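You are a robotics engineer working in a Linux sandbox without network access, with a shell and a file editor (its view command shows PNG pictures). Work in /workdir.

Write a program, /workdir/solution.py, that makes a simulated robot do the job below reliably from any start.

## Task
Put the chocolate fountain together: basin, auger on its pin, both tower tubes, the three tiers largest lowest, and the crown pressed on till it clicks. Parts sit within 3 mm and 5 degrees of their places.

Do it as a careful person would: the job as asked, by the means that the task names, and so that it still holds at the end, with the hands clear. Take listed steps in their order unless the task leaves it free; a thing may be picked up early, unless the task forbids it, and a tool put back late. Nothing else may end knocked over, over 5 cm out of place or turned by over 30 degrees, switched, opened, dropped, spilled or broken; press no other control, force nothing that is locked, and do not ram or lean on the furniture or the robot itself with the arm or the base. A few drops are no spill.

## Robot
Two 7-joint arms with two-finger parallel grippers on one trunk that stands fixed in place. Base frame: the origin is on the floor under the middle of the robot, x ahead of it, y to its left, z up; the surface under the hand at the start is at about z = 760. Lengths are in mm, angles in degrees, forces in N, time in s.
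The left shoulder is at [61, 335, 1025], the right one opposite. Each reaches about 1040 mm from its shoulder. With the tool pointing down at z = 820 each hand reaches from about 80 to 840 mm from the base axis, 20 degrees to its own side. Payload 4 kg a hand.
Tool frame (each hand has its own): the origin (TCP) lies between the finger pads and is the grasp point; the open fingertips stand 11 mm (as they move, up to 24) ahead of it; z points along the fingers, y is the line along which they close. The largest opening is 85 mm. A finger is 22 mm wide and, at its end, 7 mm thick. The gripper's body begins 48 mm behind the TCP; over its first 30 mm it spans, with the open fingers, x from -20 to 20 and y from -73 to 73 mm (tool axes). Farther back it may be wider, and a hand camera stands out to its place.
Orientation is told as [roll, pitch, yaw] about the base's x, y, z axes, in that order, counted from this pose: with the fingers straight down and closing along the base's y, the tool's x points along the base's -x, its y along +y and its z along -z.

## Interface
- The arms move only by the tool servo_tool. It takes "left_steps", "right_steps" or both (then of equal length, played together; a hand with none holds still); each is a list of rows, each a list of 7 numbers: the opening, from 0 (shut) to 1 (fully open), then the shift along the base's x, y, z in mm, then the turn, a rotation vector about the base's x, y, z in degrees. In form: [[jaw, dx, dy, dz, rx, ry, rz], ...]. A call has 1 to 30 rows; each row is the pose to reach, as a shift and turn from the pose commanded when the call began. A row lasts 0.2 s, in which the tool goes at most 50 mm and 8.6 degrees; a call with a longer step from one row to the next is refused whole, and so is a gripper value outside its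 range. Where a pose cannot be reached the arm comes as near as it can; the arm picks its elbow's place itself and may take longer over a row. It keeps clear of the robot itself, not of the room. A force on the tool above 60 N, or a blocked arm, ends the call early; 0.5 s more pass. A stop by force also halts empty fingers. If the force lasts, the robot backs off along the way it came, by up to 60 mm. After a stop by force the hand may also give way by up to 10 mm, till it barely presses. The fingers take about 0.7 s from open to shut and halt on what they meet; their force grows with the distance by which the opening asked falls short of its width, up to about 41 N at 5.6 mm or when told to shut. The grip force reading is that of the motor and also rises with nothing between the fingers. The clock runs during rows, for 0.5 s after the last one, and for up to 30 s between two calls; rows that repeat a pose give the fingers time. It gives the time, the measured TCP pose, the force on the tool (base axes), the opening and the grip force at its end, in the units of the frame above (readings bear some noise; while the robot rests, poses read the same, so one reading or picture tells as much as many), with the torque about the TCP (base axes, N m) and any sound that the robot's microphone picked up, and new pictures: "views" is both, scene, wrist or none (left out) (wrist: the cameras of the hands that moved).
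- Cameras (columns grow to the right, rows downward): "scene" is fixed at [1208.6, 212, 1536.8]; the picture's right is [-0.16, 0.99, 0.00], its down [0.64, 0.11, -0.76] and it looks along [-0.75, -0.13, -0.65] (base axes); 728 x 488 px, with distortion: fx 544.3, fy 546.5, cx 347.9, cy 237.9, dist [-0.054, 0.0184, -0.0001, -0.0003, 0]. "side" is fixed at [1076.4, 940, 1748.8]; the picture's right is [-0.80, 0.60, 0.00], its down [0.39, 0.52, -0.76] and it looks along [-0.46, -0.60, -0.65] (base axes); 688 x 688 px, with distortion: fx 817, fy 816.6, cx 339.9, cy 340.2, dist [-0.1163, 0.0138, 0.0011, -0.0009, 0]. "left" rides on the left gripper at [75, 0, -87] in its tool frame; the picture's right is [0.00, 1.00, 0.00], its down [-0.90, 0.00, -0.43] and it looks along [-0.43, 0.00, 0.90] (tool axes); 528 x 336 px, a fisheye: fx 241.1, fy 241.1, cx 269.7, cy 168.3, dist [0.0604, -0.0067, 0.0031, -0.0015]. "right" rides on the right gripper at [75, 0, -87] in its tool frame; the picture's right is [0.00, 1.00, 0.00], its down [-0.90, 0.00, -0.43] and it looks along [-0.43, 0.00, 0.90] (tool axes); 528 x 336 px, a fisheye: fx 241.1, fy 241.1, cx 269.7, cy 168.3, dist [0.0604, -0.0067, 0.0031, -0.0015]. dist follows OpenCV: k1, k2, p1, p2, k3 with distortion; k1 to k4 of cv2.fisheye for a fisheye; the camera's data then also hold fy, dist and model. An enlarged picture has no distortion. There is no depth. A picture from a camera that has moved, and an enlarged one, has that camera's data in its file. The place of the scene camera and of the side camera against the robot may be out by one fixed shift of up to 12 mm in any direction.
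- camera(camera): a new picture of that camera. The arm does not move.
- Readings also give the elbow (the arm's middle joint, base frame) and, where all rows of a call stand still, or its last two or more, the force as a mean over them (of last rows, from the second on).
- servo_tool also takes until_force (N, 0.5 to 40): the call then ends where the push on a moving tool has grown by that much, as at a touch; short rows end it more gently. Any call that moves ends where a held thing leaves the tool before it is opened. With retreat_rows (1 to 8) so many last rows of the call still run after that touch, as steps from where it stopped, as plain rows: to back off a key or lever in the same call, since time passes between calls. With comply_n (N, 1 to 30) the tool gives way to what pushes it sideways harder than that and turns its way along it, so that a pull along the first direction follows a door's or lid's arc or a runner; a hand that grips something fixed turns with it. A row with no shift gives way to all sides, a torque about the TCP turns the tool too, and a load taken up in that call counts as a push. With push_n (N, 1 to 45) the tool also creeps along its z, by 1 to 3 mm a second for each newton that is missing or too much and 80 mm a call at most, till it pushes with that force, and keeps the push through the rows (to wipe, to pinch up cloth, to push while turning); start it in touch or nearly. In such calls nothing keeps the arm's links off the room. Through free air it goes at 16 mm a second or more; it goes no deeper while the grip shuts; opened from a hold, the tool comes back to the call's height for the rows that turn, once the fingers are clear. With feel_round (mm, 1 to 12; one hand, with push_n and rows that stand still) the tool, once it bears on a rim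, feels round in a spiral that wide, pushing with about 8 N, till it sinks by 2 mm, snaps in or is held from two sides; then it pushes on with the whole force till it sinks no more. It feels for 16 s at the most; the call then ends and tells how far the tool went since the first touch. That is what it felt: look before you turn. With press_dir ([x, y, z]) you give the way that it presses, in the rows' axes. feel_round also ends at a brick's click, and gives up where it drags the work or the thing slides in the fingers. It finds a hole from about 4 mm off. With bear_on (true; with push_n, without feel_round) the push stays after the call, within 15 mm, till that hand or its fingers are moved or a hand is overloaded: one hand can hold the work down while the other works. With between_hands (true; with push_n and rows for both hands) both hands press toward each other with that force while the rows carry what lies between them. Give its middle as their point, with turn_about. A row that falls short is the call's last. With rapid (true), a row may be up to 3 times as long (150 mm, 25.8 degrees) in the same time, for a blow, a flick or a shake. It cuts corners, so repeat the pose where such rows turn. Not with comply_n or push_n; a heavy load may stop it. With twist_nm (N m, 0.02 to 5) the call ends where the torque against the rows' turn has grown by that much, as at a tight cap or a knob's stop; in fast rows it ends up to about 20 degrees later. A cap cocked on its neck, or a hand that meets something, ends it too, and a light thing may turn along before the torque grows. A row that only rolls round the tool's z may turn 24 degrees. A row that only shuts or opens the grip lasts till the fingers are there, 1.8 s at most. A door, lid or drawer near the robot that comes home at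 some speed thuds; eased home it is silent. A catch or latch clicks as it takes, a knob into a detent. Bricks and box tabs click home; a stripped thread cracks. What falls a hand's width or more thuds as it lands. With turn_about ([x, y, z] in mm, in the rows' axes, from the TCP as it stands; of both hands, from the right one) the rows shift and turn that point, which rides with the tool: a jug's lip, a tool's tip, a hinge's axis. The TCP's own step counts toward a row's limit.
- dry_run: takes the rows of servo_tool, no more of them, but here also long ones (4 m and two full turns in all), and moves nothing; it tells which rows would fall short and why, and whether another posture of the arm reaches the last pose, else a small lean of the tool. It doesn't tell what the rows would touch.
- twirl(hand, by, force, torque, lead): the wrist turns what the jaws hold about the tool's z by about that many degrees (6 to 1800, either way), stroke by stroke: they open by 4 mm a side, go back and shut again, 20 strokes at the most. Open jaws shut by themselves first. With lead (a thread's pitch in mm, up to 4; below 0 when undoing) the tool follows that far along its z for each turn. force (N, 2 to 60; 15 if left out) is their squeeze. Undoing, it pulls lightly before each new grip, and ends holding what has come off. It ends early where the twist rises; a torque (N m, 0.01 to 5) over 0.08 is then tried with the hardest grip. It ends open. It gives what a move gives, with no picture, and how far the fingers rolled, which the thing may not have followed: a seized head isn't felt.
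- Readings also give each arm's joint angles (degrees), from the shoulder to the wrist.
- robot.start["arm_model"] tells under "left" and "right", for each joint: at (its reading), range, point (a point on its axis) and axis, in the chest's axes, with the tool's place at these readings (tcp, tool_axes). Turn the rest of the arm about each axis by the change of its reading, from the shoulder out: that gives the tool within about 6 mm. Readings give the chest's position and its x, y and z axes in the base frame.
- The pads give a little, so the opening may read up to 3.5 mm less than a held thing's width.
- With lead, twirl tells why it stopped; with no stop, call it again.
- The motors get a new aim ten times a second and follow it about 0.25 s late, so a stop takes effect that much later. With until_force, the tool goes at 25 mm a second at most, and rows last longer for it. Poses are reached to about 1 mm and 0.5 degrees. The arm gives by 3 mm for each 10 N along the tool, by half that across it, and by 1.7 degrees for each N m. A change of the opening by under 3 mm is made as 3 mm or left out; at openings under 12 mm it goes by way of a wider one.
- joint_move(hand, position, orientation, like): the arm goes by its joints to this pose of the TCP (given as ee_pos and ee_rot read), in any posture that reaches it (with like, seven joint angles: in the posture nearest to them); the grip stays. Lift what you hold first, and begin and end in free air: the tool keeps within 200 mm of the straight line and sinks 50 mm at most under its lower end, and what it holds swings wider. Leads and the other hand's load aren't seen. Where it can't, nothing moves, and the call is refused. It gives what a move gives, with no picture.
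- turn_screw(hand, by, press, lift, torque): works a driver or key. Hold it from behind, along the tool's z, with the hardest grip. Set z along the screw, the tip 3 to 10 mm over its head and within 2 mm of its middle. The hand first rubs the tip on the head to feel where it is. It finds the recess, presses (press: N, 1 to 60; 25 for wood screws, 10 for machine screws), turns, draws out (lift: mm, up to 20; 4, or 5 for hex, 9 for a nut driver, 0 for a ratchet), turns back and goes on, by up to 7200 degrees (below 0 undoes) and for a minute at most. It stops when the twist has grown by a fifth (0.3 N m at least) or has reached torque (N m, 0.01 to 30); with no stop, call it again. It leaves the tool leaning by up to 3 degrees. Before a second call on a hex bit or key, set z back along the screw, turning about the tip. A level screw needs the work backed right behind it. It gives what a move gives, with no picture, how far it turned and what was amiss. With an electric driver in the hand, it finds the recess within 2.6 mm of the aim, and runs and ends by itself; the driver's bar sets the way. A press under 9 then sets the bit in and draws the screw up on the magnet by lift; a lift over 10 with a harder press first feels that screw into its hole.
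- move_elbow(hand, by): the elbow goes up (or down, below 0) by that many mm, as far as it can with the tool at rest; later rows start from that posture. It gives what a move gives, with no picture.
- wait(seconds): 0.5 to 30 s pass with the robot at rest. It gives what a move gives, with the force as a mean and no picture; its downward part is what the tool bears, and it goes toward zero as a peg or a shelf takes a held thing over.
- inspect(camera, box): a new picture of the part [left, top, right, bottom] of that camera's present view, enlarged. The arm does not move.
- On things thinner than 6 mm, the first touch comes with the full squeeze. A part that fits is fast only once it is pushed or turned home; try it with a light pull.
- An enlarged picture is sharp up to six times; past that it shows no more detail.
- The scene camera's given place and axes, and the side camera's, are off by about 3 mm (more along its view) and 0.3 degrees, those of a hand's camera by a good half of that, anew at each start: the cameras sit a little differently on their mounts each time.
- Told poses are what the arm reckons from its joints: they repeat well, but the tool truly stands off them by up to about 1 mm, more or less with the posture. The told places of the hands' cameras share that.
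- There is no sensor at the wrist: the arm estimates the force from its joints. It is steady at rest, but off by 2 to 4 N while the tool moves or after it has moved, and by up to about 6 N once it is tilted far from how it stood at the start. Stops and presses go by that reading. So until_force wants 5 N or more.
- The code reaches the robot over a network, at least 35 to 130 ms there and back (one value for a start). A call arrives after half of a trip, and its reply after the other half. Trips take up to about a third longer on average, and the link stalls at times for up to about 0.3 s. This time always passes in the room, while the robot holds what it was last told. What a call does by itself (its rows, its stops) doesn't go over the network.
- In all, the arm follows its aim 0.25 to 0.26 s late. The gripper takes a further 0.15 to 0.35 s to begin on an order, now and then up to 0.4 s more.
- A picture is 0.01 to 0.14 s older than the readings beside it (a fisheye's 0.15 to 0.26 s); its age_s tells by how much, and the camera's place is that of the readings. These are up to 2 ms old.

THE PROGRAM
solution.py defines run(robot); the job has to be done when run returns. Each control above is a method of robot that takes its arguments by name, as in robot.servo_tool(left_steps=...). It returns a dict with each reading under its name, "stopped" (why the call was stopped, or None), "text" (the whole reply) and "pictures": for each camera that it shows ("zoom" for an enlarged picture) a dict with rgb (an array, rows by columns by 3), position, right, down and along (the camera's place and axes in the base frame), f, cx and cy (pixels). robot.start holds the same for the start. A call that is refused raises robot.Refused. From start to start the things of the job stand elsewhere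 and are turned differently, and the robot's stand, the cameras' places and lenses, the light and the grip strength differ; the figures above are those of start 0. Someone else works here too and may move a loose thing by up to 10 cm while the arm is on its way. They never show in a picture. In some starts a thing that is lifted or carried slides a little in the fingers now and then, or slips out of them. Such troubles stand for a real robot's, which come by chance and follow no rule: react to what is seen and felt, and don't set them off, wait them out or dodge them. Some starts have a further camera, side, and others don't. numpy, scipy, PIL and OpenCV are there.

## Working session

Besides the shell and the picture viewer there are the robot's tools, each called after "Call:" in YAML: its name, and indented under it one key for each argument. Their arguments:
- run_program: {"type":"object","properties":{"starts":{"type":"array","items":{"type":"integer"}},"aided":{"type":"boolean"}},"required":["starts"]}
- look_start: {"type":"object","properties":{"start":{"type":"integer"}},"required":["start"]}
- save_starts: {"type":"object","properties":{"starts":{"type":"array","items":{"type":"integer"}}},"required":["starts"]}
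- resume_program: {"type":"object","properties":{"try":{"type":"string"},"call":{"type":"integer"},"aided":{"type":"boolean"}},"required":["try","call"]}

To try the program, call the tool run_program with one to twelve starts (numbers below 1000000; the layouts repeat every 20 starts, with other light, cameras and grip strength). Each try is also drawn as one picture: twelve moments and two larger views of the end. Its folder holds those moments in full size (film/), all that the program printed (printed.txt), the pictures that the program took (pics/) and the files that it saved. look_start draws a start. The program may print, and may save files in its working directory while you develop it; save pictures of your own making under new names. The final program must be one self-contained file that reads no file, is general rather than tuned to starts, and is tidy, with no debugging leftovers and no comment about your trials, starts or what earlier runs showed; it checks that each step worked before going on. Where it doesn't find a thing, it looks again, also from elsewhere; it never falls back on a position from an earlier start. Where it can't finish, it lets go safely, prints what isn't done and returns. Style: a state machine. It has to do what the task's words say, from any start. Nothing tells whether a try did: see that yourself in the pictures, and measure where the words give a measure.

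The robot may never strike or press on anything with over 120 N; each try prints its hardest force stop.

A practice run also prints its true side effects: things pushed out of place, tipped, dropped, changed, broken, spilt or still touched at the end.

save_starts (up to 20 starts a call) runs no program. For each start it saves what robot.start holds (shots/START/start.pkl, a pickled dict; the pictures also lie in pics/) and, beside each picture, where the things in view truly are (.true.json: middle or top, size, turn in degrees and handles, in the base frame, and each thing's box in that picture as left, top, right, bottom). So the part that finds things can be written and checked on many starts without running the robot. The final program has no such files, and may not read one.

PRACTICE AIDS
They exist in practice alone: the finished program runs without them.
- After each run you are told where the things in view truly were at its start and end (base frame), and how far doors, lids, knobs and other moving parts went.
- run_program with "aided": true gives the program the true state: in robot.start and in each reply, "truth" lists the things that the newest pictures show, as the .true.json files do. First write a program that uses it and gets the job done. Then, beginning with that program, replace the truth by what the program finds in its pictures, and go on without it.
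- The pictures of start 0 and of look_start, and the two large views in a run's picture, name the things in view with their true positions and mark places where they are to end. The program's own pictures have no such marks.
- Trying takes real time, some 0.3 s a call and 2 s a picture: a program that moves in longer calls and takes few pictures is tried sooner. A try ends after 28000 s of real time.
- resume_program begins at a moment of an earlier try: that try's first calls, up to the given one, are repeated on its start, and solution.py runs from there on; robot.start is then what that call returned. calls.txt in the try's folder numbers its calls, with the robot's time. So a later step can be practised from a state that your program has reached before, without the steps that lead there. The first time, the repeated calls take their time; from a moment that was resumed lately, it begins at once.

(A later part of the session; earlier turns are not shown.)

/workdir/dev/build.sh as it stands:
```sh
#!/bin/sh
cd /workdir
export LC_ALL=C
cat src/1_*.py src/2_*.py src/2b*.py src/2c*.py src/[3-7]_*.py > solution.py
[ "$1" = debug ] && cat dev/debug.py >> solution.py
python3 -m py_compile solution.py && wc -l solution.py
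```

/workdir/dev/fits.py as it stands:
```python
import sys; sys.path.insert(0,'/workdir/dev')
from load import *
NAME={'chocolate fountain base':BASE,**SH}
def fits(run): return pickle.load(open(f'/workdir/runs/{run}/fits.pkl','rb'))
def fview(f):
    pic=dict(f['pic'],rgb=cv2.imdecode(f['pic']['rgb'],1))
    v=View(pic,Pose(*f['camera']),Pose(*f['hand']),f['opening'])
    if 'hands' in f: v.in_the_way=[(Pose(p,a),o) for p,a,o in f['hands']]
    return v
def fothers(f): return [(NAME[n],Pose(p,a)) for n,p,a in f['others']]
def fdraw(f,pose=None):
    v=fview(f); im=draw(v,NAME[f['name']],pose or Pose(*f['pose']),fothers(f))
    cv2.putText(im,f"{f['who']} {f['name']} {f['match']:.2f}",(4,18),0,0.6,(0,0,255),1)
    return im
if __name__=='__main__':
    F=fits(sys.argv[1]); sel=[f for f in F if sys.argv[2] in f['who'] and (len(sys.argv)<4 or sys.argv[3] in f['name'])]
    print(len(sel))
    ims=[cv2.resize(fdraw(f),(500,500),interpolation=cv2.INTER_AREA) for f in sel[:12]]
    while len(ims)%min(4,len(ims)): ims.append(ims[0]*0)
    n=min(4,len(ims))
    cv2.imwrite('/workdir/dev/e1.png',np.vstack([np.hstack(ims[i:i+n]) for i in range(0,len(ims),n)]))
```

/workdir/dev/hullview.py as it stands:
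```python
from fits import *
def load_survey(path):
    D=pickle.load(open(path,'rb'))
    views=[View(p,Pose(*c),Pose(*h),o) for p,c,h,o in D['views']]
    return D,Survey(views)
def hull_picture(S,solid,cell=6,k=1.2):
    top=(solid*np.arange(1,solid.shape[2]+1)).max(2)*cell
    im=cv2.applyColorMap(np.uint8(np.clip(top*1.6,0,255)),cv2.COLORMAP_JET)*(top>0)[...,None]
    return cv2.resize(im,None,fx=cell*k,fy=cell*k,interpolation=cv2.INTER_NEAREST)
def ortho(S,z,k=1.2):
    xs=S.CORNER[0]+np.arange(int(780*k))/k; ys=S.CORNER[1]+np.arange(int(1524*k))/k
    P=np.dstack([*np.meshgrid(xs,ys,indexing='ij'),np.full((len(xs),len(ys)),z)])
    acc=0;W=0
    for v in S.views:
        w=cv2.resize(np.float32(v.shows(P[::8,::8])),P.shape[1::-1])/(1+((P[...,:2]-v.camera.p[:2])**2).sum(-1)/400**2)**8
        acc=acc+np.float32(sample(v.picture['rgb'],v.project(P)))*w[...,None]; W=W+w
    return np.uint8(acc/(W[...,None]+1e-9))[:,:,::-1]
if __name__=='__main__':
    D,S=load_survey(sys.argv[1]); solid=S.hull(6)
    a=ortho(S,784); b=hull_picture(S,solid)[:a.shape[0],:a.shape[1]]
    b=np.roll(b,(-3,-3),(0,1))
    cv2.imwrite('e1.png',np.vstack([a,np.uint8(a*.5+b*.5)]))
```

```bash
cd /workdir; sh dev/build.sh debug; cat dev/debug.py; cat dev/t24.py; cat dev/fallen.py; df -h /workdir | tail -1
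```

```text
1601 solution.py


# ---- development logging
import time as _time, sys as _sys, pickle as _pickle
np.set_printoptions(precision=2, suppress=True, linewidth=200)
import builtins as _b
_LOG = open('log.txt', 'w', buffering=1)
def print(*a):
    _b.print(*a, file=_LOG)
    if _sys._getframe(1).f_code.co_name == 'run': _b.print(*a)
_TRUTH = {}; _FITS = []; _T = [0.0]; _JOB = []
_NAMES = {id(BASE): 'chocolate fountain base', id(PIN): 'chocolate fountain base', id(BASIN): 'fountain basin', id(AUGER): 'auger', id(WIDE_TUBE): 'wide tower tube',
          id(NARROW_TUBE): 'narrow tower tube', id(LARGE_TIER): 'large fountain tier', id(MEDIUM_TIER): 'medium fountain tier', id(SMALL_TIER): 'small fountain tier', id(CROWN): 'fountain crown'}
class _Spy:
    def __init__(s, r): s.r = r; s.start = r.start; s.Refused = r.Refused; s.n = 0
    def __getattr__(s, name):
        def call(**kw):
            s.n += 1
            try: o = getattr(s.r, name)(**kw)
            except s.r.Refused as e:
                print(f'   #{s.n} {name} REFUSED {e}'); raise
            for t in o.get('truth') or []: _TRUTH[t['name']] = t
            _T[0] = o.get('time', _T[0])
            extra = [l.replace('the force on the tool changed by as much as was asked', 'touch').split('; the commanded')[0][:170] for l in o['text'].split('\n') if l and not l.startswith(('left_', 'right_', 'time', 'chest', 'left joints', 'right joints', 'every row', 'truth', 'picture'))]
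            if name not in ('inspect', 'camera') and (extra or o.get('stopped') or 'push_n' in kw):
                h = 'left' if 'left_steps' in kw or kw.get('hand') == 'left' else 'right'
                print(f'   #{s.n} {name}', o.get(h + '_ee_pos'), 'F', o.get(h + '_force'), 'w', o.get(h + '_grip_width'), extra)
            return o
        return call
_fit0 = fit
def fit(views, shape, guesses, shifts, spread, others=(), axes=None, tries=6):
    pose, match = _fit0(views, shape, guesses, shifts, spread, others, axes, tries)
    who = _sys._getframe(1).f_code.co_name; name = _NAMES.get(id(shape), '?'); t = _TRUTH.get(name)
    mid = pose.to_world(UP * shape.height / 2)
    if shape is not PIN and (who != 'measure' or match > 0.25):
        line = f'   {who} {name[:11]} m={match:.2f} mid={mid} tilt={angle_between(pose.z, UP):.1f}'
        line += f' moved={mid - guesses[0].to_world(UP * shape.height / 2)}' if who != 'measure' else ''
        if t and np.linalg.norm(mid - t['centre']) < 30: line += f" err={mid - t['centre']} ttilt={t['tilt']}" + (f" dyaw={wrap(pose.yaw - t['yaw']):.1f}" if shape is AUGER else '')
        print(line)
    if shape is not PIN and (who != 'measure' or match > 0.25):
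      for v in views:
        _FITS.append(dict(who=who, hands=[(h.p, h.axes, o) for h, o in v.in_the_way], n=_JOB[0].n, name=name, pic=dict(v.picture, rgb=cv2.imencode('.jpg', v.picture['rgb'], [1, 97])[1]), camera=(v.camera.p, v.camera.axes), hand=(v.hand.p, v.hand.axes), opening=v.in_the_way[0][1],
                          pose=(pose.p, pose.axes), guess=(guesses[0].p, guesses[0].axes), match=match, truth=t, others=[(_NAMES[id(s)], p.p, p.axes) for s, p in others]))
    return pose, match
def _log(name):
    f = getattr(Job, name)
    def g(self, *a):
        if name in ('approach', 'survey', 'recover', 'press', 'finish'): print(f'{name} {self.part.name if self.todo else ""} t={_T[0]} #{_JOB[0].n}')
        r = f(self, *a)
        if name == 'choose_plan': print('   plan', r.arm.side, tuple(round(float(x)) for x in r.grip.__dict__.values()), r.opening, 'ASIDE ' + str(r.goal.p) if r.aside else '', r.pick_posture.round(), r.place_posture.round(), round(r.cramped), round(r.cost))
        if name == 'calibrate': print('   calibrate', a[0].side, r.p, a[0].mount.p, round(r.yaw, 1))
        if name == 'lower': print(f'   lowered {self.height_over_seat():.1f}', self.arm.joints)
        return r
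    setattr(Job, name, g)
for _n in ('survey', 'approach', 'lower', 'recover', 'press', 'finish', 'calibrate', 'choose_plan'): _log(_n)
_hull0 = Room.take_hull
def _hull(self, survey):
    _hull0(self, survey)
    _pickle.dump(dict(views=[(v.picture, (v.camera.p, v.camera.axes), (v.hand.p, v.hand.axes), v.in_the_way[0][1]) for v in survey.views],
                      things={k: (_NAMES[id(s)], p.p, p.axes) for k, (s, p) in self.things.items()}, truth=dict(_TRUTH)), open(f'survey{_JOB[0].n}.pkl', 'wb'))
Room.take_hull = _hull
def _verdict(spy):
    spy.camera(camera='scene')
    b = _TRUTH.get('chocolate fountain base')
    if not b: return
    out = []
    for p in PARTS:
        t = _TRUTH.get(_NAMES[id(p.shape)]); d = np.array(t['centre']) - [*b['centre'][:2], TABLE + p.seat + p.shape.height / 2]
        if np.hypot(*d[:2]) > 2.5 or abs(d[2]) > 1.6 or t['tilt'] > 3: out.append(f"{p.name} {d} {t['tilt']}")
    print('VERDICT', out or 'ok')
def run(robot):
    spy = _Spy(robot); _JOB.append(spy)
    try: Job(spy).run()
    finally:
        _verdict(spy)
        _pickle.dump(_FITS, open('fits.pkl', 'wb')); print('\n' * 0 + 'calls', spy.n, 'time', _T[0], 'cpu', round(_time.process_time()), 'MB', __import__('resource').getrusage(0).ru_maxrss // 1024)
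from fallen import *
import time
def resting(shape, tilt, yaw, spin=0):
    axes = Rotation.from_euler('ZYZ', [yaw, tilt, spin], degrees=True).as_matrix()
    lowest = ((shape.surface - UP * shape.height / 2) @ axes[2]).min()
    return Pose(UP * (TABLE - lowest) - axes[:, 2] * shape.height / 2, axes)
def any_way(shape):
    tilts = range(60, 121, 10) if shape.slender else range(0, 181, 9)
    step = 6 if shape.slender else 9
    return [resting(shape, tilt, yaw, spin) for tilt in tilts for spin in range(0, 360, 90 if shape is AUGER else 360)
            for yaw in np.linspace(0, 360, int(1 + 360 / step * np.sin(np.radians(tilt))), endpoint=False)]
def find(views, shape, middle, others=()):
    poses=[p.shifted(middle*[1,1,0]) for p in any_way(shape)]
    res=[]
    for view in views:
        rough,m=fit([view],shape,poses,grid(*np.eye(3)[:2],21,1.5),[2,2,3,5,5,15],others,tries=15)
        sight=unit(view.camera.p-rough.p)
        pose,m2=fit(views,shape,[rough],np.outer(np.arange(-15,40),sight),[1.5,1.5,1.5,3,3,10],others)
        res.append((pose,m2,m))
    return res
if __name__=='__main__':
    ims=[];k=int(sys.argv[1])
    for i,(run,D,part,t,middle,views) in enumerate(samples()):
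        if i%2!=k: continue
        t0=time.time(); tower=[(BASE,Pose(D['axis'])),(BASIN,Pose(D['axis']+UP*50))]
        res=find(views,part.shape,middle,tower)
        print(run[9:],part.name,t['tilt'],round(time.time()-t0),' | '.join(f"{m:.2f}>{m2:.2f} e={np.linalg.norm(p.to_world(UP*part.shape.height/2)-t['centre']):.1f} t={angle_between(p.z,UP):.0f}" for p,m2,m in res),flush=True)
        best=max(res,key=lambda r:r[1])[0]
        ims.append(cv2.resize(draw(views[0],part.shape,best,tower),(380,380),interpolation=cv2.INTER_AREA))
    while len(ims)%5: ims.append(ims[0]*0)
    cv2.imwrite(f'e{k+1}.png',np.vstack([np.hstack(ims[i:i+5]) for i in range(0,len(ims),5)]))
from hullview import *
PART={p.name:p for p in PARTS}; NM={id(v):k for k,v in SH.items()}
def unpack(d): return View(dict(d['pic'],rgb=cv2.imdecode(d['pic']['rgb'],1)),Pose(*d['camera']),Pose(*d['hand']),d['opening'])
def samples(pat='020_*'):
    for f in sorted(glob.glob(f'/workdir/runs/{pat}/drops.pkl')):
        D=pickle.load(open(f,'rb'))
        for name,(middle,looks) in D['looks'].items():
            t=D['truth'][NM[id(PART[name].shape)]]
            if t['centre'][2]<900 and looks: yield f.split('/')[-2],D,PART[name],t,middle,[unpack(l) for l in looks]
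if __name__=='__main__':
    ims=[]
    for run,D,part,t,middle,views in samples():
        print(run,part.name,t['centre'],t['tilt'],len(views))
        im=cv2.resize(views[0].picture['rgb'][:,:,::-1],(260,260),interpolation=cv2.INTER_AREA)
        cv2.putText(im,f"{run[9:]} {part.name} {t['tilt']}",(3,14),0,.5,(0,0,255),1); ims.append(im)
    while len(ims)%6: ims.append(ims[0]*0)
    cv2.imwrite('e1.png',np.vstack([np.hstack(ims[i:i+6]) for i in range(0,len(ims),6)]))
/dev/vda        252G  4.7G   77G   6% /
```

Call:
run_program:
  starts: [100,101,102,103,104,105,106,107,108,109]
  aided: false

```text
start 100: the program ran to its end; ended at 1172 s after 637 calls; force stops 0; side effects: none; picture: runs/021_start100/film.png
truly, at the start (base frame, mm): fountain basin middle [534.0, 308.0, 778.0], turned -83.0 degrees; auger middle [568.0, -77.0, 842.0], turned -85.0 degrees; wide tower tube middle [520.0, -178.0, 798.0], turned -122.0 degrees; large fountain tier middle [565.0, 526.0, 779.0], turned -62.0 degrees; narrow tower tube middle [503.0, -376.0, 804.0], turned 84.0 degrees; medium fountain tier middle [463.0, -74.0, 780.0], turned -86.0 degrees; small fountain tier middle [572.0, -293.0, 777.0], turned -89.0 degrees; fountain crown middle [425.0, -242.0, 771.0], turned -155.0 degrees; chocolate fountain base middle [505.0, 70.0, 802.0], turned -90.0 degrees; spray bottle trigger middle [728.0, -358.0, 985.0], turned to -0.0 degrees (shut 0.0, open 20.0); spray bottle middle [710.0, -390.0, 895.0], turned -120.0 degrees; turntable plate middle [762.0, 220.0, 871.0], turned to -0.0 degrees (shut 0.0, open 360.0); drying stand middle [573.0, -136.0, 773.0], turned -85.0 degrees; brown tape roll middle [695.0, -20.0, 772.0], turned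 110.0 degrees; cake turntable middle [762.0, 220.0, 807.0], turned 90.0 degrees
truly, at the end (base frame, mm): fountain basin middle [505.0, 70.0, 828.0], turned -129.0 degrees; auger middle [504.0, 70.0, 896.0], turned -90.0 degrees; wide tower tube middle [504.0, 71.0, 851.0], turned -75.0 degrees; large fountain tier middle [504.0, 70.0, 866.0], turned -62.0 degrees; narrow tower tube middle [504.0, 70.0, 919.0], turned 174.0 degrees; medium fountain tier middle [504.0, 71.0, 906.0], turned -61.0 degrees; small fountain tier middle [504.0, 70.0, 933.0], turned -3.0 degrees; fountain crown middle [504.0, 70.0, 963.0], turned 159.0 degrees
truly, parts that move: spray bottle trigger turns from 0 (shut) to 20 (open) degrees: -0 at the start, -0 to -0 on the way, -0 at the end; turntable plate turns from 0 (shut) to 360 (open) degrees: -0 at the start, -0 to -0 on the way, -0 at the end
auger: stopped in row 2 (right hand): the held thing left the tool; the commanded pose is now the measured one
large tier: it is no longer where it was
The fountain is together.
calls 637 time 1172.4 cpu 90 MB 326

start 101: the program ran to its end; ended at 939 s after 534 calls; force stops 0; side effects: none; picture: runs/021_start101/film.png
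truly, at the start (base frame, mm): fountain basin middle [505.0, 246.0, 778.0], turned 161.0 degrees; auger middle [558.0, -128.0, 842.0], turned -86.0 degrees; wide tower tube middle [540.0, -230.0, 810.0], turned 61.0 degrees; large fountain tier middle [476.0, 472.0, 779.0], turned -66.0 degrees; narrow tower tube middle [595.0, -323.0, 804.0], turned -159.0 degrees; medium fountain tier middle [454.0, -127.0, 780.0], turned -89.0 degrees; small fountain tier middle [437.0, -251.0, 777.0], turned 144.0 degrees; fountain crown middle [463.0, -429.0, 771.0], turned 31.0 degrees; chocolate fountain base middle [505.0, 20.0, 802.0], turned -90.0 degrees; spray bottle trigger middle [728.0, -408.0, 985.0], turned to -0.0 degrees (shut 0.0, open 20.0); drying stand middle [562.0, -188.0, 773.0], turned -86.0 degrees; spray bottle middle [710.0, -440.0, 895.0], turned -120.0 degrees; clear tape roll middle [710.0, -200.0, 772.0], turned 110.0 degrees; brown tape roll middle [695.0, -70.0, 772.0], turned 110.0 degrees; turntable plate middle [762.0, 170.0, 871.0], turned to -0.0 degrees (shut 0.0, open 360.0)
truly, at the end (base frame, mm): fountain basin middle [505.0, 20.0, 828.0], turned 131.0 degrees; auger middle [504.0, 20.0, 896.0], turned -90.0 degrees; wide tower tube middle [505.0, 20.0, 851.0], turned 90.0 degrees; large fountain tier middle [505.0, 21.0, 866.0], turned -153.0 degrees; narrow tower tube middle [505.0, 20.0, 919.0], turned -100.0 degrees; medium fountain tier middle [505.0, 21.0, 906.0], turned -75.0 degrees; small fountain tier middle [505.0, 20.0, 933.0], turned 104.0 degrees; fountain crown middle [505.0, 20.0, 963.0], turned 120.0 degrees
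truly, parts that move: spray bottle trigger turns from 0 (shut) to 20 (open) degrees: -0 at the start, -0 to -0 on the way, -0 at the end; turntable plate turns from 0 (shut) to 360 (open) degrees: -0 at the start, -0 to -0 on the way, -0 at the end
small tier: stopped in row 4 (right hand): the held thing left the tool; the commanded pose is now the measured one
The fountain is together.
calls 534 time 939.1 cpu 68 MB 322

start 102: the program ran to its end; ended at 783 s after 457 calls; force stops 0; side effects: none; picture: runs/021_start102/film.png
truly, at the start (base frame, mm): fountain basin middle [419.0, 262.0, 778.0], turned 159.0 degrees; auger middle [474.0, -67.0, 842.0], turned -91.0 degrees; wide tower tube middle [500.0, -261.0, 798.0], turned -2.0 degrees; large fountain tier middle [397.0, 539.0, 779.0], turned -17.0 degrees; narrow tower tube middle [338.0, -282.0, 804.0], turned -12.0 degrees; medium fountain tier middle [345.0, -90.0, 780.0], turned -90.0 degrees; small fountain tier middle [342.0, -201.0, 777.0], turned -83.0 degrees; fountain crown middle [440.0, -381.0, 771.0], turned 169.0 degrees; spray bottle trigger middle [628.0, -358.0, 985.0], turned to -0.0 degrees (shut 0.0, open 20.0); spray bottle middle [610.0, -390.0, 895.0], turned -120.0 degrees; chocolate fountain base middle [405.0, 70.0, 802.0], turned -90.0 degrees; turntable plate middle [662.0, 220.0, 871.0], turned to -0.0 degrees (shut 0.0, open 360.0); brown tape roll middle [595.0, -20.0, 772.0], turned 110.0 degrees; cake turntable middle [662.0, 220.0, 807.0], turned 90.0 degrees; sponge middle [750.0, -300.0, 776.0]; clear tape roll middle [610.0, -150.0, 772.0], turned 110.0 degrees
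truly, at the end (base frame, mm): fountain basin middle [405.0, 71.0, 828.0], turned 128.0 degrees; auger middle [405.0, 70.0, 896.0], turned -92.0 degrees; wide tower tube middle [405.0, 71.0, 851.0], turned 57.0 degrees; large fountain tier middle [404.0, 70.0, 866.0], turned -34.0 degrees; narrow tower tube middle [405.0, 70.0, 919.0], turned -33.0 degrees; medium fountain tier middle [405.0, 71.0, 906.0], turned -105.0 degrees; small fountain tier middle [405.0, 70.0, 933.0], turned -67.0 degrees; fountain crown middle [405.0, 70.0, 963.0], turned -123.0 degrees; spray bottle trigger middle [628.0, -358.0, 985.0], turned to -0.0 degrees (shut 0.0, open 20.0); spray bottle middle [610.0, -390.0, 895.0], turned -120.0 degrees
truly, parts that move: spray bottle trigger turns from 0 (shut) to 20 (open) degrees: -0 at the start, -0 to -0 on the way, -0 at the end; turntable plate turns from 0 (shut) to 360 (open) degrees: -0 at the start, -0 to -0 on the way, -0 at the end
The fountain is together.
calls 457 time 782.6 cpu 53 MB 302

start 103: the program ran to its end; ended at 793 s after 456 calls; force stops 0; side effects: none; picture: runs/021_start103/film.png
truly, at the start (base frame, mm): fountain basin middle [477.0, 244.0, 778.0], turned -107.0 degrees; auger middle [505.0, -121.0, 842.0], turned -80.0 degrees; wide tower tube middle [516.0, -294.0, 798.0], turned -87.0 degrees; large fountain tier middle [428.0, 538.0, 779.0], turned -147.0 degrees; narrow tower tube middle [457.0, -409.0, 804.0], turned 149.0 degrees; medium fountain tier middle [390.0, -131.0, 780.0], turned 81.0 degrees; small fountain tier middle [411.0, -257.0, 777.0], turned -93.0 degrees; fountain crown middle [374.0, -390.0, 771.0], turned 14.0 degrees; spray bottle trigger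 middle [678.0, -408.0, 985.0], turned to -0.0 degrees (shut 0.0, open 20.0); chocolate fountain base middle [455.0, 20.0, 802.0], turned -90.0 degrees; spray bottle middle [660.0, -440.0, 895.0], turned -120.0 degrees; drying stand middle [515.0, -180.0, 773.0], turned -80.0 degrees; brown tape roll middle [645.0, -70.0, 772.0], turned 110.0 degrees; turntable plate middle [712.0, 170.0, 871.0], turned to -0.0 degrees (shut 0.0, open 360.0)
truly, at the end (base frame, mm): fountain basin middle [455.0, 20.0, 828.0], turned -152.0 degrees; auger middle [455.0, 21.0, 896.0], turned -91.0 degrees; wide tower tube middle [455.0, 21.0, 851.0], turned -87.0 degrees; large fountain tier middle [455.0, 20.0, 866.0], turned -162.0 degrees; narrow tower tube middle [455.0, 20.0, 919.0], turned -121.0 degrees; medium fountain tier middle [454.0, 21.0, 906.0], turned 111.0 degrees; small fountain tier middle [455.0, 20.0, 933.0], turned -47.0 degrees; fountain crown middle [455.0, 20.0, 963.0], turned 44.0 degrees; spray bottle trigger middle [678.0, -408.0, 985.0], turned to -0.0 degrees (shut 0.0, open 20.0)
truly, parts that move: spray bottle trigger turns from 0 (shut) to 20 (open) degrees: -0 at the start, -0 to -0 on the way, -0 at the end; turntable plate turns from 0 (shut) to 360 (open) degrees: -0 at the start, -0 to -0 on the way, -0 at the end
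The fountain is together.
calls 456 time 792.9 cpu 51 MB 312

start 104: the program ran to its end; ended at 843 s after 463 calls; force stops 0; side effects: none; picture: runs/021_start104/film.png
truly, at the start (base frame, mm): fountain basin middle [463.0, 289.0, 778.0], turned -77.0 degrees; auger middle [514.0, -131.0, 842.0], turned -90.0 degrees; wide tower tube middle [514.0, -191.0, 810.0], turned -90.0 degrees; large fountain tier middle [446.0, 514.0, 779.0], turned 20.0 degrees; narrow tower tube middle [514.0, -353.0, 777.0], turned 178.0 degrees; medium fountain tier middle [406.0, -141.0, 780.0], turned -85.0 degrees; small fountain tier middle [409.0, -261.0, 777.0], turned 25.0 degrees; fountain crown middle [463.0, -376.0, 771.0], turned -67.0 degrees; chocolate fountain base middle [455.0, 20.0, 802.0], turned -90.0 degrees; turntable plate middle [712.0, 170.0, 871.0], turned to -0.0 degrees (shut 0.0, open 360.0); drying stand middle [514.0, -191.0, 773.0], turned -90.0 degrees; spray bottle trigger middle [678.0, -408.0, 985.0], turned to -0.0 degrees (shut 0.0, open 20.0); brown tape roll middle [645.0, -70.0, 772.0], turned 110.0 degrees; cake turntable middle [712.0, 170.0, 807.0], turned 90.0 degrees; clear tape roll middle [660.0, -200.0, 772.0], turned 110.0 degrees; spray bottle middle [660.0, -440.0, 895.0], turned -120.0 degrees
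truly, at the end (base frame, mm): fountain basin middle [456.0, 20.0, 828.0], turned -121.0 degrees; auger middle [454.0, 20.0, 896.0], turned -90.0 degrees; wide tower tube middle [456.0, 21.0, 851.0], turned -33.0 degrees; large fountain tier middle [456.0, 21.0, 866.0], turned 1.0 degrees; narrow tower tube middle [455.0, 20.0, 919.0], turned -3.0 degrees; medium fountain tier middle [454.0, 20.0, 906.0], turned -84.0 degrees; small fountain tier middle [454.0, 21.0, 933.0], turned -4.0 degrees; fountain crown middle [455.0, 20.0, 963.0], turned -67.0 degrees; spray bottle trigger middle [678.0, -408.0, 985.0], turned to -0.0 degrees (shut 0.0, open 20.0)
truly, parts that move: turntable plate turns from 0 (shut) to 360 (open) degrees: -0 at the start, -0 to -0 on the way, -0 at the end; spray bottle trigger turns from 0 (shut) to 20 (open) degrees: -0 at the start, -0 to -0 on the way, -0 at the end
The fountain is together.
calls 463 time 843.3 cpu 55 MB 310

start 105: the program ran to its end; ended at 964 s after 545 calls; force stops 0; side effects: none; picture: runs/021_start105/film.png
truly, at the start (base frame, mm): fountain basin middle [368.0, 248.0, 778.0], turned -65.0 degrees; auger middle [474.0, -147.0, 842.0], turned -89.0 degrees; wide tower tube middle [506.0, -348.0, 798.0], turned -60.0 degrees; large fountain tier middle [434.0, 459.0, 779.0], turned 169.0 degrees; narrow tower tube middle [381.0, -257.0, 804.0], turned -52.0 degrees; medium fountain tier middle [310.0, -158.0, 780.0], turned -163.0 degrees; small fountain tier middle [383.0, -439.0, 777.0], turned 88.0 degrees; fountain crown middle [358.0, -342.0, 771.0], turned -91.0 degrees; spray bottle trigger middle [628.0, -408.0, 985.0], turned to -0.0 degrees (shut 0.0,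 open 20.0); spray bottle middle [610.0, -440.0, 895.0], turned -120.0 degrees; turntable plate middle [662.0, 170.0, 871.0], turned to -0.0 degrees (shut 0.0, open 360.0); chocolate fountain base middle [405.0, 20.0, 802.0], turned -90.0 degrees; cake turntable middle [662.0, 170.0, 807.0], turned 90.0 degrees; brown tape roll middle [595.0, -70.0, 772.0], turned 110.0 degrees; drying stand middle [475.0, -207.0, 773.0], turned -89.0 degrees; large purple rag middle [765.0, -90.0, 773.0], its own corners [[800.0, 77.0, 778.0], [667.0, -104.0, 760.0], [752.0, -241.0, 766.0], [836.0, -86.0, 766.0]], 32% lying open
truly, at the end (base frame, mm): fountain basin middle [405.0, 20.0, 828.0], turned -50.0 degrees; auger middle [405.0, 20.0, 896.0], turned -91.0 degrees; wide tower tube middle [405.0, 20.0, 851.0], turned 15.0 degrees; large fountain tier middle [406.0, 20.0, 866.0], turned 162.0 degrees; narrow tower tube middle [405.0, 20.0, 919.0], turned -66.0 degrees; medium fountain tier middle [405.0, 20.0, 906.0], turned -178.0 degrees; small fountain tier middle [405.0, 20.0, 933.0], turned -173.0 degrees; fountain crown middle [405.0, 20.0, 963.0], turned -120.0 degrees; spray bottle trigger middle [628.0, -408.0, 985.0], turned to -0.0 degrees (shut 0.0, open 20.0); spray bottle middle [610.0, -440.0, 895.0], turned -120.0 degrees
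truly, parts that move: spray bottle trigger turns from 0 (shut) to 20 (open) degrees: -0 at the start, -0 to -0 on the way, -0 at the end; turntable plate turns from 0 (shut) to 360 (open) degrees: -0 at the start, -0 to -0 on the way, -0 at the end
large tier: stopped in row 4 (left hand): the held thing left the tool; the commanded pose is now the measured one
The fountain is together.
calls 545 time 964.3 cpu 67 MB 319

start 106: the program ran to its end; ended at 799 s after 455 calls; force stops 0; side effects: none; picture: runs/021_start106/film.png
truly, at the start (base frame, mm): fountain basin middle [468.0, 212.0, 778.0], turned -179.0 degrees; auger middle [476.0, -154.0, 842.0], turned -94.0 degrees; wide tower tube middle [471.0, -214.0, 810.0], turned -94.0 degrees; large fountain tier middle [428.0, 404.0, 779.0], turned -102.0 degrees; narrow tower tube middle [481.0, -297.0, 816.0], turned -58.0 degrees; medium fountain tier middle [360.0, -130.0, 780.0], turned -90.0 degrees; small fountain tier middle [349.0, -244.0, 777.0], turned -121.0 degrees; fountain crown middle [423.0, -382.0, 771.0], turned 91.0 degrees; spray bottle trigger middle [628.0, -408.0, 985.0], turned to -0.0 degrees (shut 0.0, open 20.0); spray bottle middle [610.0, -440.0, 895.0], turned -120.0 degrees; drying stand middle [471.0, -214.0, 773.0], turned -94.0 degrees; chocolate fountain base middle [405.0, 20.0, 802.0], turned -90.0 degrees; clear tape roll middle [610.0, -200.0, 772.0], turned 110.0 degrees; sponge middle [750.0, -350.0, 776.0]; turntable plate middle [662.0, 170.0, 871.0], turned to -0.0 degrees (shut 0.0, open 360.0); brown tape roll middle [595.0, -70.0, 772.0], turned 110.0 degrees
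truly, at the end (base frame, mm): fountain basin middle [405.0, 20.0, 828.0], turned -164.0 degrees; auger middle [405.0, 20.0, 896.0], turned -90.0 degrees; wide tower tube middle [405.0, 20.0, 851.0], turned -35.0 degrees; large fountain tier middle [405.0, 21.0, 866.0], turned -102.0 degrees; narrow tower tube middle [406.0, 20.0, 919.0], turned 16.0 degrees; medium fountain tier middle [406.0, 21.0, 906.0], turned -60.0 degrees; small fountain tier middle [406.0, 20.0, 933.0], turned -151.0 degrees; fountain crown middle [406.0, 20.0, 963.0], turned 180.0 degrees; spray bottle trigger middle [628.0, -408.0, 985.0], turned to -0.0 degrees (shut 0.0, open 20.0); spray bottle middle [610.0, -440.0, 895.0], turned -120.0 degrees; bucket lid middle [456.0, 953.0, 1038.0], turned 90.0 degrees
truly, parts that move: spray bottle trigger turns from 0 (shut) to 20 (open) degrees: -0 at the start, -0 to -0 on the way, -0 at the end; turntable plate turns from 0 (shut) to 360 (open) degrees: -0 at the start, -0 to -0 on the way, -0 at the end
The fountain is together.
calls 455 time 799.1 cpu 52 MB 319

start 107: the program ran to its end; ended at 812 s after 457 calls; force stops 0; side effects: none; picture: runs/021_start107/film.png
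truly, at the start (base frame, mm): fountain basin middle [487.0, 268.0, 778.0], turned -74.0 degrees; auger middle [520.0, -80.0, 842.0], turned -90.0 degrees; wide tower tube middle [481.0, -334.0, 798.0], turned 103.0 degrees; large fountain tier middle [462.0, 544.0, 779.0], turned 86.0 degrees; narrow tower tube middle [544.0, -268.0, 804.0], turned 105.0 degrees; medium fountain tier middle [419.0, -83.0, 780.0], turned -88.0 degrees; small fountain tier middle [434.0, -187.0, 777.0], turned -91.0 degrees; fountain crown middle [400.0, -299.0, 771.0], turned 16.0 degrees; spray bottle trigger middle [678.0, -358.0, 985.0], turned to -0.0 degrees (shut 0.0, open 20.0); chocolate fountain base middle [455.0, 70.0, 802.0], turned -90.0 degrees; spray bottle middle [660.0, -390.0, 895.0], turned -120.0 degrees; turntable plate middle [712.0, 220.0, 871.0], turned to -0.0 degrees (shut 0.0, open 360.0); brown tape roll middle [645.0, -20.0, 772.0], turned 110.0 degrees; drying stand middle [520.0, -140.0, 773.0], turned -90.0 degrees; cake turntable middle [712.0, 220.0, 807.0], turned 90.0 degrees; clear tape roll middle [660.0, -150.0, 772.0], turned 110.0 degrees
truly, at the end (base frame, mm): fountain basin middle [456.0, 70.0, 828.0], turned -90.0 degrees; auger middle [455.0, 70.0, 896.0], turned -90.0 degrees; wide tower tube middle [455.0, 70.0, 851.0], turned 103.0 degrees; large fountain tier middle [455.0, 71.0, 866.0], turned 71.0 degrees; narrow tower tube middle [455.0, 69.0, 919.0], turned 165.0 degrees; medium fountain tier middle [455.0, 70.0, 906.0], turned -88.0 degrees; small fountain tier middle [455.0, 69.0, 933.0], turned -106.0 degrees; fountain crown middle [455.0, 69.0, 963.0], turned 2.0 degrees
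truly, parts that move: spray bottle trigger turns from 0 (shut) to 20 (open) degrees: -0 at the start, -0 to -0 on the way, -0 at the end; turntable plate turns from 0 (shut) to 360 (open) degrees: -0 at the start, -0 to -0 on the way, -0 at the end
The fountain is together.
calls 457 time 811.4 cpu 50 MB 315

start 108: the program ran to its end; ended at 796 s after 464 calls; force stops 0; side effects: none; picture: runs/021_start108/film.png
truly, at the start (base frame, mm): fountain basin middle [361.0, 305.0, 778.0], turned -12.0 degrees; auger middle [416.0, -72.0, 842.0], turned -95.0 degrees; wide tower tube middle [411.0, -132.0, 810.0], turned -95.0 degrees; large fountain tier middle [320.0, 512.0, 779.0], turned 64.0 degrees; narrow tower tube middle [268.0, -380.0, 804.0], turned 70.0 degrees; medium fountain tier middle [299.0, -95.0, 780.0], turned -93.0 degrees; small fountain tier middle [305.0, -195.0, 777.0], turned -90.0 degrees; fountain crown middle [381.0, -331.0, 771.0], turned 91.0 degrees; spray bottle trigger middle [578.0, -358.0, 985.0], turned to -0.0 degrees (shut 0.0, open 20.0); spray bottle middle [560.0, -390.0, 895.0], turned -120.0 degrees; turntable plate middle [612.0, 220.0, 871.0], turned to -0.0 degrees (shut 0.0, open 360.0); chocolate fountain base middle [355.0, 70.0, 802.0], turned -90.0 degrees; clear tape roll middle [560.0, -150.0, 772.0], turned 110.0 degrees; drying stand middle [411.0, -132.0, 773.0], turned -95.0 degrees; brown tape roll middle [545.0, -20.0, 772.0], turned 110.0 degrees; sponge middle [700.0, -300.0, 776.0]
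truly, at the end (base frame, mm): fountain basin middle [356.0, 70.0, 828.0], turned -57.0 degrees; auger middle [355.0, 70.0, 896.0], turned -91.0 degrees; wide tower tube middle [355.0, 70.0, 851.0], turned -80.0 degrees; large fountain tier middle [355.0, 71.0, 866.0], turned 50.0 degrees; narrow tower tube middle [355.0, 70.0, 919.0], turned 56.0 degrees; medium fountain tier middle [355.0, 70.0, 906.0], turned -108.0 degrees; small fountain tier middle [356.0, 70.0, 933.0], turned -135.0 degrees; fountain crown middle [355.0, 70.0, 963.0], turned 165.0 degrees; spray bottle trigger middle [578.0, -358.0, 985.0], turned to -0.0 degrees (shut 0.0, open 20.0); spray bottle middle [560.0, -390.0, 895.0], turned -120.0 degrees; tape hub middle [565.0, 485.0, 781.0], turned 120.0 degrees; sprinkles pouch middle [623.0, 587.0, 835.0], turned 128.0 degrees
truly, parts that move: spray bottle trigger turns from 0 (shut) to 20 (open) degrees: -0 at the start, -0 to -0 on the way, -0 at the end; turntable plate turns from 0 (shut) to 360 (open) degrees: -0 at the start, -0 to -0 on the way, -0 at the end
The fountain is together.
calls 464 time 795.9 cpu 51 MB 314

start 109: the program ran to its end; ended at 983 s after 549 calls; force stops 0; side effects: none; picture: runs/021_start109/film.png
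truly, at the start (base frame, mm): fountain basin middle [481.0, 186.0, 778.0], turned -157.0 degrees; auger middle [520.0, -180.0, 842.0], turned -90.0 degrees; wide tower tube middle [520.0, -240.0, 810.0], turned -90.0 degrees; large fountain tier middle [434.0, 479.0, 779.0], turned 13.0 degrees; narrow tower tube middle [580.0, -361.0, 804.0], turned -33.0 degrees; medium fountain tier middle [411.0, -183.0, 780.0], turned 86.0 degrees; small fountain tier middle [393.0, -328.0, 777.0], turned -104.0 degrees; fountain crown middle [424.0, -485.0, 771.0], turned 107.0 degrees; spray bottle trigger middle [679.0, -458.0, 985.0], turned to -0.0 degrees (shut 0.0, open 20.0); spray bottle middle [660.0, -490.0, 895.0], turned -120.0 degrees; chocolate fountain base middle [455.0, -30.0, 802.0], turned -90.0 degrees; turntable plate middle [712.0, 120.0, 871.0], turned to -0.0 degrees (shut 0.0, open 360.0); drying stand middle [520.0, -240.0, 773.0], turned -90.0 degrees; cake turntable middle [712.0, 120.0, 807.0], turned 90.0 degrees; clear tape roll middle [660.0, -250.0, 772.0], turned 110.0 degrees; brown tape roll middle [645.0, -120.0, 772.0], turned 110.0 degrees
truly, at the end (base frame, mm): fountain basin middle [455.0, -30.0, 828.0], turned 142.0 degrees; auger middle [455.0, -30.0, 896.0], turned -91.0 degrees; wide tower tube middle [455.0, -30.0, 851.0], turned -78.0 degrees; large fountain tier middle [455.0, -29.0, 866.0], turned 14.0 degrees; narrow tower tube middle [455.0, -30.0, 919.0], turned 38.0 degrees; medium fountain tier middle [456.0, -29.0, 906.0], turned 101.0 degrees; small fountain tier middle [455.0, -30.0, 933.0], turned -116.0 degrees; fountain crown middle [455.0, -30.0, 963.0], turned 123.0 degrees; bucket lid middle [506.0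, 903.0, 1038.0], turned 90.0 degrees; spray bottle trigger middle [679.0, -458.0, 985.0], turned to -0.0 degrees (shut 0.0, open 20.0)
truly, parts that move: spray bottle trigger turns from 0 (shut) to 20 (open) degrees: -0 at the start, -0 to -0 on the way, -0 at the end; turntable plate turns from 0 (shut) to 360 (open) degrees: -0 at the start, -0 to -0 on the way, -0 at the end
basin: it is no longer where it was
The fountain is together.
calls 549 time 982.9 cpu 78 MB 329
```

```bash
cd /workdir; cp -r src dev/src_021; cat dev/drops.py; cat dev/hullview.py; ls runs/020_start*/ | head -30; cd dev; python fallen.py
```

```text
# ---- practice: let parts go in mid-air and record how they lie
def _pack(v): return dict(pic=dict(v.picture, rgb=cv2.imencode('.jpg', v.picture['rgb'], [1, 96])[1]), camera=(v.camera.p, v.camera.axes), hand=(v.hand.p, v.hand.axes), opening=v.in_the_way[0][1])
def _until(job, state, stop):
    while state and not stop(state): state = state()
    return state
def _drop(job, rng):
    arm = job.arm
    arm.move(arm.pose.shifted(UP * 20), step=8)
    rise = (206 if job.part.seat > 70 or job.part.shape is WIDE_TUBE else 84) + 25 - job.part.seat
    goal = job.hand_for(rise)
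    way = [arm.pose] + job.room.way_across(arm, goal, job.load(), job.part.name, job.where_to_climb(goal))
    print('   way', [w.p.round() for w in way])
    L = np.cumsum([0] + [a.gap_to(b)[0] for a, b in zip(way, way[1:])]); s = rng.uniform(0.15, 0.93) * L[-1]
    k = np.searchsorted(L, s)
    at = way[k - 1].toward(way[k], (s - L[k - 1]) / (L[k] - L[k - 1]))
    arm.move(*way[1:k], at, step=30)
    mid = Pose((arm.pose @ job.held).to_world(UP * job.part.shape.height / 2))
    for _ in range(10):
        a = rng.uniform(0, 2 * np.pi); tilt = rng.uniform(10, 45)
        pose = mid.nudged([0, 0, 0, tilt * np.cos(a), tilt * np.sin(a), 0]) @ mid.inverse() @ arm.pose
        pts = pose.to_world(job.load())
        if pts[:, 2].min() > TABLE + 10 and job.room.clearances(pts, job.part.name).min() > 8 and arm.can_follow([pose]): arm.move(pose); break
    else: tilt = 0
    arm.set_jaw(85); job.held = None
    arm.call('wait', seconds=3); arm.rise()
    return mid.p, tilt
def run(robot):
    spy = _Spy(robot); _JOB.append(spy); job = Job(spy)
    seed = int(abs(robot.start['left_ee_pos'][0] * 10 + robot.start['pictures']['left']['rgb'].sum())); rng = np.random.default_rng(seed)
    n = int(rng.choice([1, 1, 1, 3, 5])); print('BUILD', n); out = dict(drops={}, looks={})
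    try:
        _until(job, job.survey, lambda s: len(job.built) == n)
    except Trouble as t: print('trouble', t); return
    for part in list(job.todo):
        job.todo.remove(part); job.todo.insert(0, part)
        try:
            _until(job, job.approach, lambda s: s in (job.carry, job.survey))
            if job.held is None: continue
            out['drops'][part.name] = _drop(job, rng)
        except Trouble as t:
            print('trouble', part.name, t)
            job.arm.set_jaw(85); job.held = None; job.arm.rise(); out['drops'][part.name] = (job.arm.pose.p, -1)
        job.park(job.arm); spy.camera(camera='scene')
        t = _TRUTH[_NAMES[id(part.shape)]]
        job.room.things[part.name] = (part.shape, Pose(np.array(t['centre']) - UP * part.shape.height / 2))
        print('DROP', part.name, (out['drops'].get(part.name, (job.axis, 0))[0] - job.axis).round(), round(out['drops'].get(part.name, (0, 0))[1]), '->', (t['centre'] - job.axis).round(), t['tilt'])
    job.arm, views = None, []
    for side, arm in job.arms.items():
        job.use(arm).set_jaw(85)
        for x, y, yaw, lean in ((350, 450, 30, 0), (350, 150, 10, 0), (560, 170, 10, -15), (560, 450, 30, -15), (660, 310, 20, -20), (560, 450, 180, 0), (560, 150, 180, 0)):
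            arm.fly(Pose([x - 35, (y + 50) * SIDE[side], 1085], hand_axes(yaw * SIDE[side], lean))); views.append(_pack(arm.look()))
    for part in job.todo:
        t = _TRUTH[_NAMES[id(part.shape)]]
        _b.print(part.name, (out['drops'].get(part.name, (job.axis, 0))[0] - job.axis).round(), '->', (t['centre'] - job.axis).round(), t['tilt'])
        if t['centre'][2] < 750 or (t['tilt'] < 3 and t['foot_top_z'][0] < 762): continue
        middle = np.array([*(t['centre'][:2] + rng.normal(0, 6, 2)), TABLE + 20]); looks = []
        for yaw in (0, 120, 240):
            try:
                arm = job.arm_for(middle); pose, posture = arm.lookout(middle, (25, 35, 50), yaw + np.array([-30, 0, 30]))
                job.use(arm, pose).fly(pose, posture)
                looks.append(_pack(arm.look_at(BASIN if part.shape.slender else LARGE_TIER, Pose(middle - UP * 18), 15)))
            except Trouble as e: print('look', e)
        out['looks'][part.name] = (middle, looks)
    out.update(views=views, truth=dict(_TRUTH), axis=job.axis, built=[p.name for p in job.built], start={k: v for k, v in robot.start.items() if k != 'truth'})
    _pickle.dump(out, open('drops.pkl', 'wb'))
from fits import *
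def load_survey(path):
    D=pickle.load(open(path,'rb'))
    views=[View(p,Pose(*c),Pose(*h),o) for p,c,h,o in D['views']]
    return D,Survey(views)
def hull_picture(S,solid,cell=6,k=1.2):
    top=(solid*np.arange(1,solid.shape[2]+1)).max(2)*cell
    im=cv2.applyColorMap(np.uint8(np.clip(top*1.6,0,255)),cv2.COLORMAP_JET)*(top>0)[...,None]
    return cv2.resize(im,None,fx=cell*k,fy=cell*k,interpolation=cv2.INTER_NEAREST)
def ortho(S,z,k=1.2):
    xs=S.CORNER[0]+np.arange(int(780*k))/k; ys=S.CORNER[1]+np.arange(int(1524*k))/k
    P=np.dstack([*np.meshgrid(xs,ys,indexing='ij'),np.full((len(xs),len(ys)),z)])
    acc=0;W=0
    for v in S.views:
        w=cv2.resize(np.float32(v.shows(P[::8,::8])),P.shape[1::-1])/(1+((P[...,:2]-v.camera.p[:2])**2).sum(-1)/400**2)**8
        acc=acc+np.float32(sample(v.picture['rgb'],v.project(P)))*w[...,None]; W=W+w
    return np.uint8(acc/(W[...,None]+1e-9))[:,:,::-1]
if __name__=='__main__':
    D,S=load_survey(sys.argv[1]); solid=S.hull(6)
    a=ortho(S,784); b=hull_picture(S,solid)[:a.shape[0],:a.shape[1]]
    b=np.roll(b,(-3,-3),(0,1))
    cv2.imwrite('e1.png',np.vstack([a,np.uint8(a*.5+b*.5)]))
runs/020_start1/:
calls.txt
drops.pkl
film
film.png
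log.txt
pics
printed.txt
solution.py
survey132.pkl

runs/020_start12/:
calls.txt
drops.pkl
film
film.png
log.txt
pics
printed.txt
solution.py
survey134.pkl

runs/020_start15/:
calls.txt
film
film.png
log.txt
pics
printed.txt
solution.py
020_start1 narrow tube [475.0, -394.0, 777.0] 93 3
020_start1 auger [447.0, -194.0, 771.0] 90 3
020_start12 crown [410.0, -106.0, 771.0] 180 3
020_start12 narrow tube [606.0, -256.0, 778.0] 93 3
020_start12 wide tube [619.0, -197.0, 787.0] 102 3
020_start12 auger [507.0, -126.0, 771.0] 90 3
020_start16 medium tier [433.0, -258.0, 797.0] 23 3
020_start16 narrow tube [531.0, -96.0, 778.0] 93 3
020_start17 auger [415.0, -206.0, 771.0] 90 3
020_start2 large tier [442.0, 385.0, 779.0] 180 3
020_start3 narrow tube [620.0, -350.0, 778.0] 93 3
020_start3 wide tube [724.0, -340.0, 782.0] 85 1
020_start3 auger [433.0, -175.0, 776.0] 96 3
020_start8 crown [132.0, -236.0, 751.0] 180 3
020_start9 medium tier [428.0, -163.0, 787.0] 123 3
020_start9 large tier [454.0, 229.0, 779.0] 180 3
020_start9 narrow tube [518.0, -151.0, 787.0] 90 3
020_start9 wide tube [502.0, -116.0, 782.0] 85 3
020_start9 auger [401.0, -105.0, 771.0] 90 3
```

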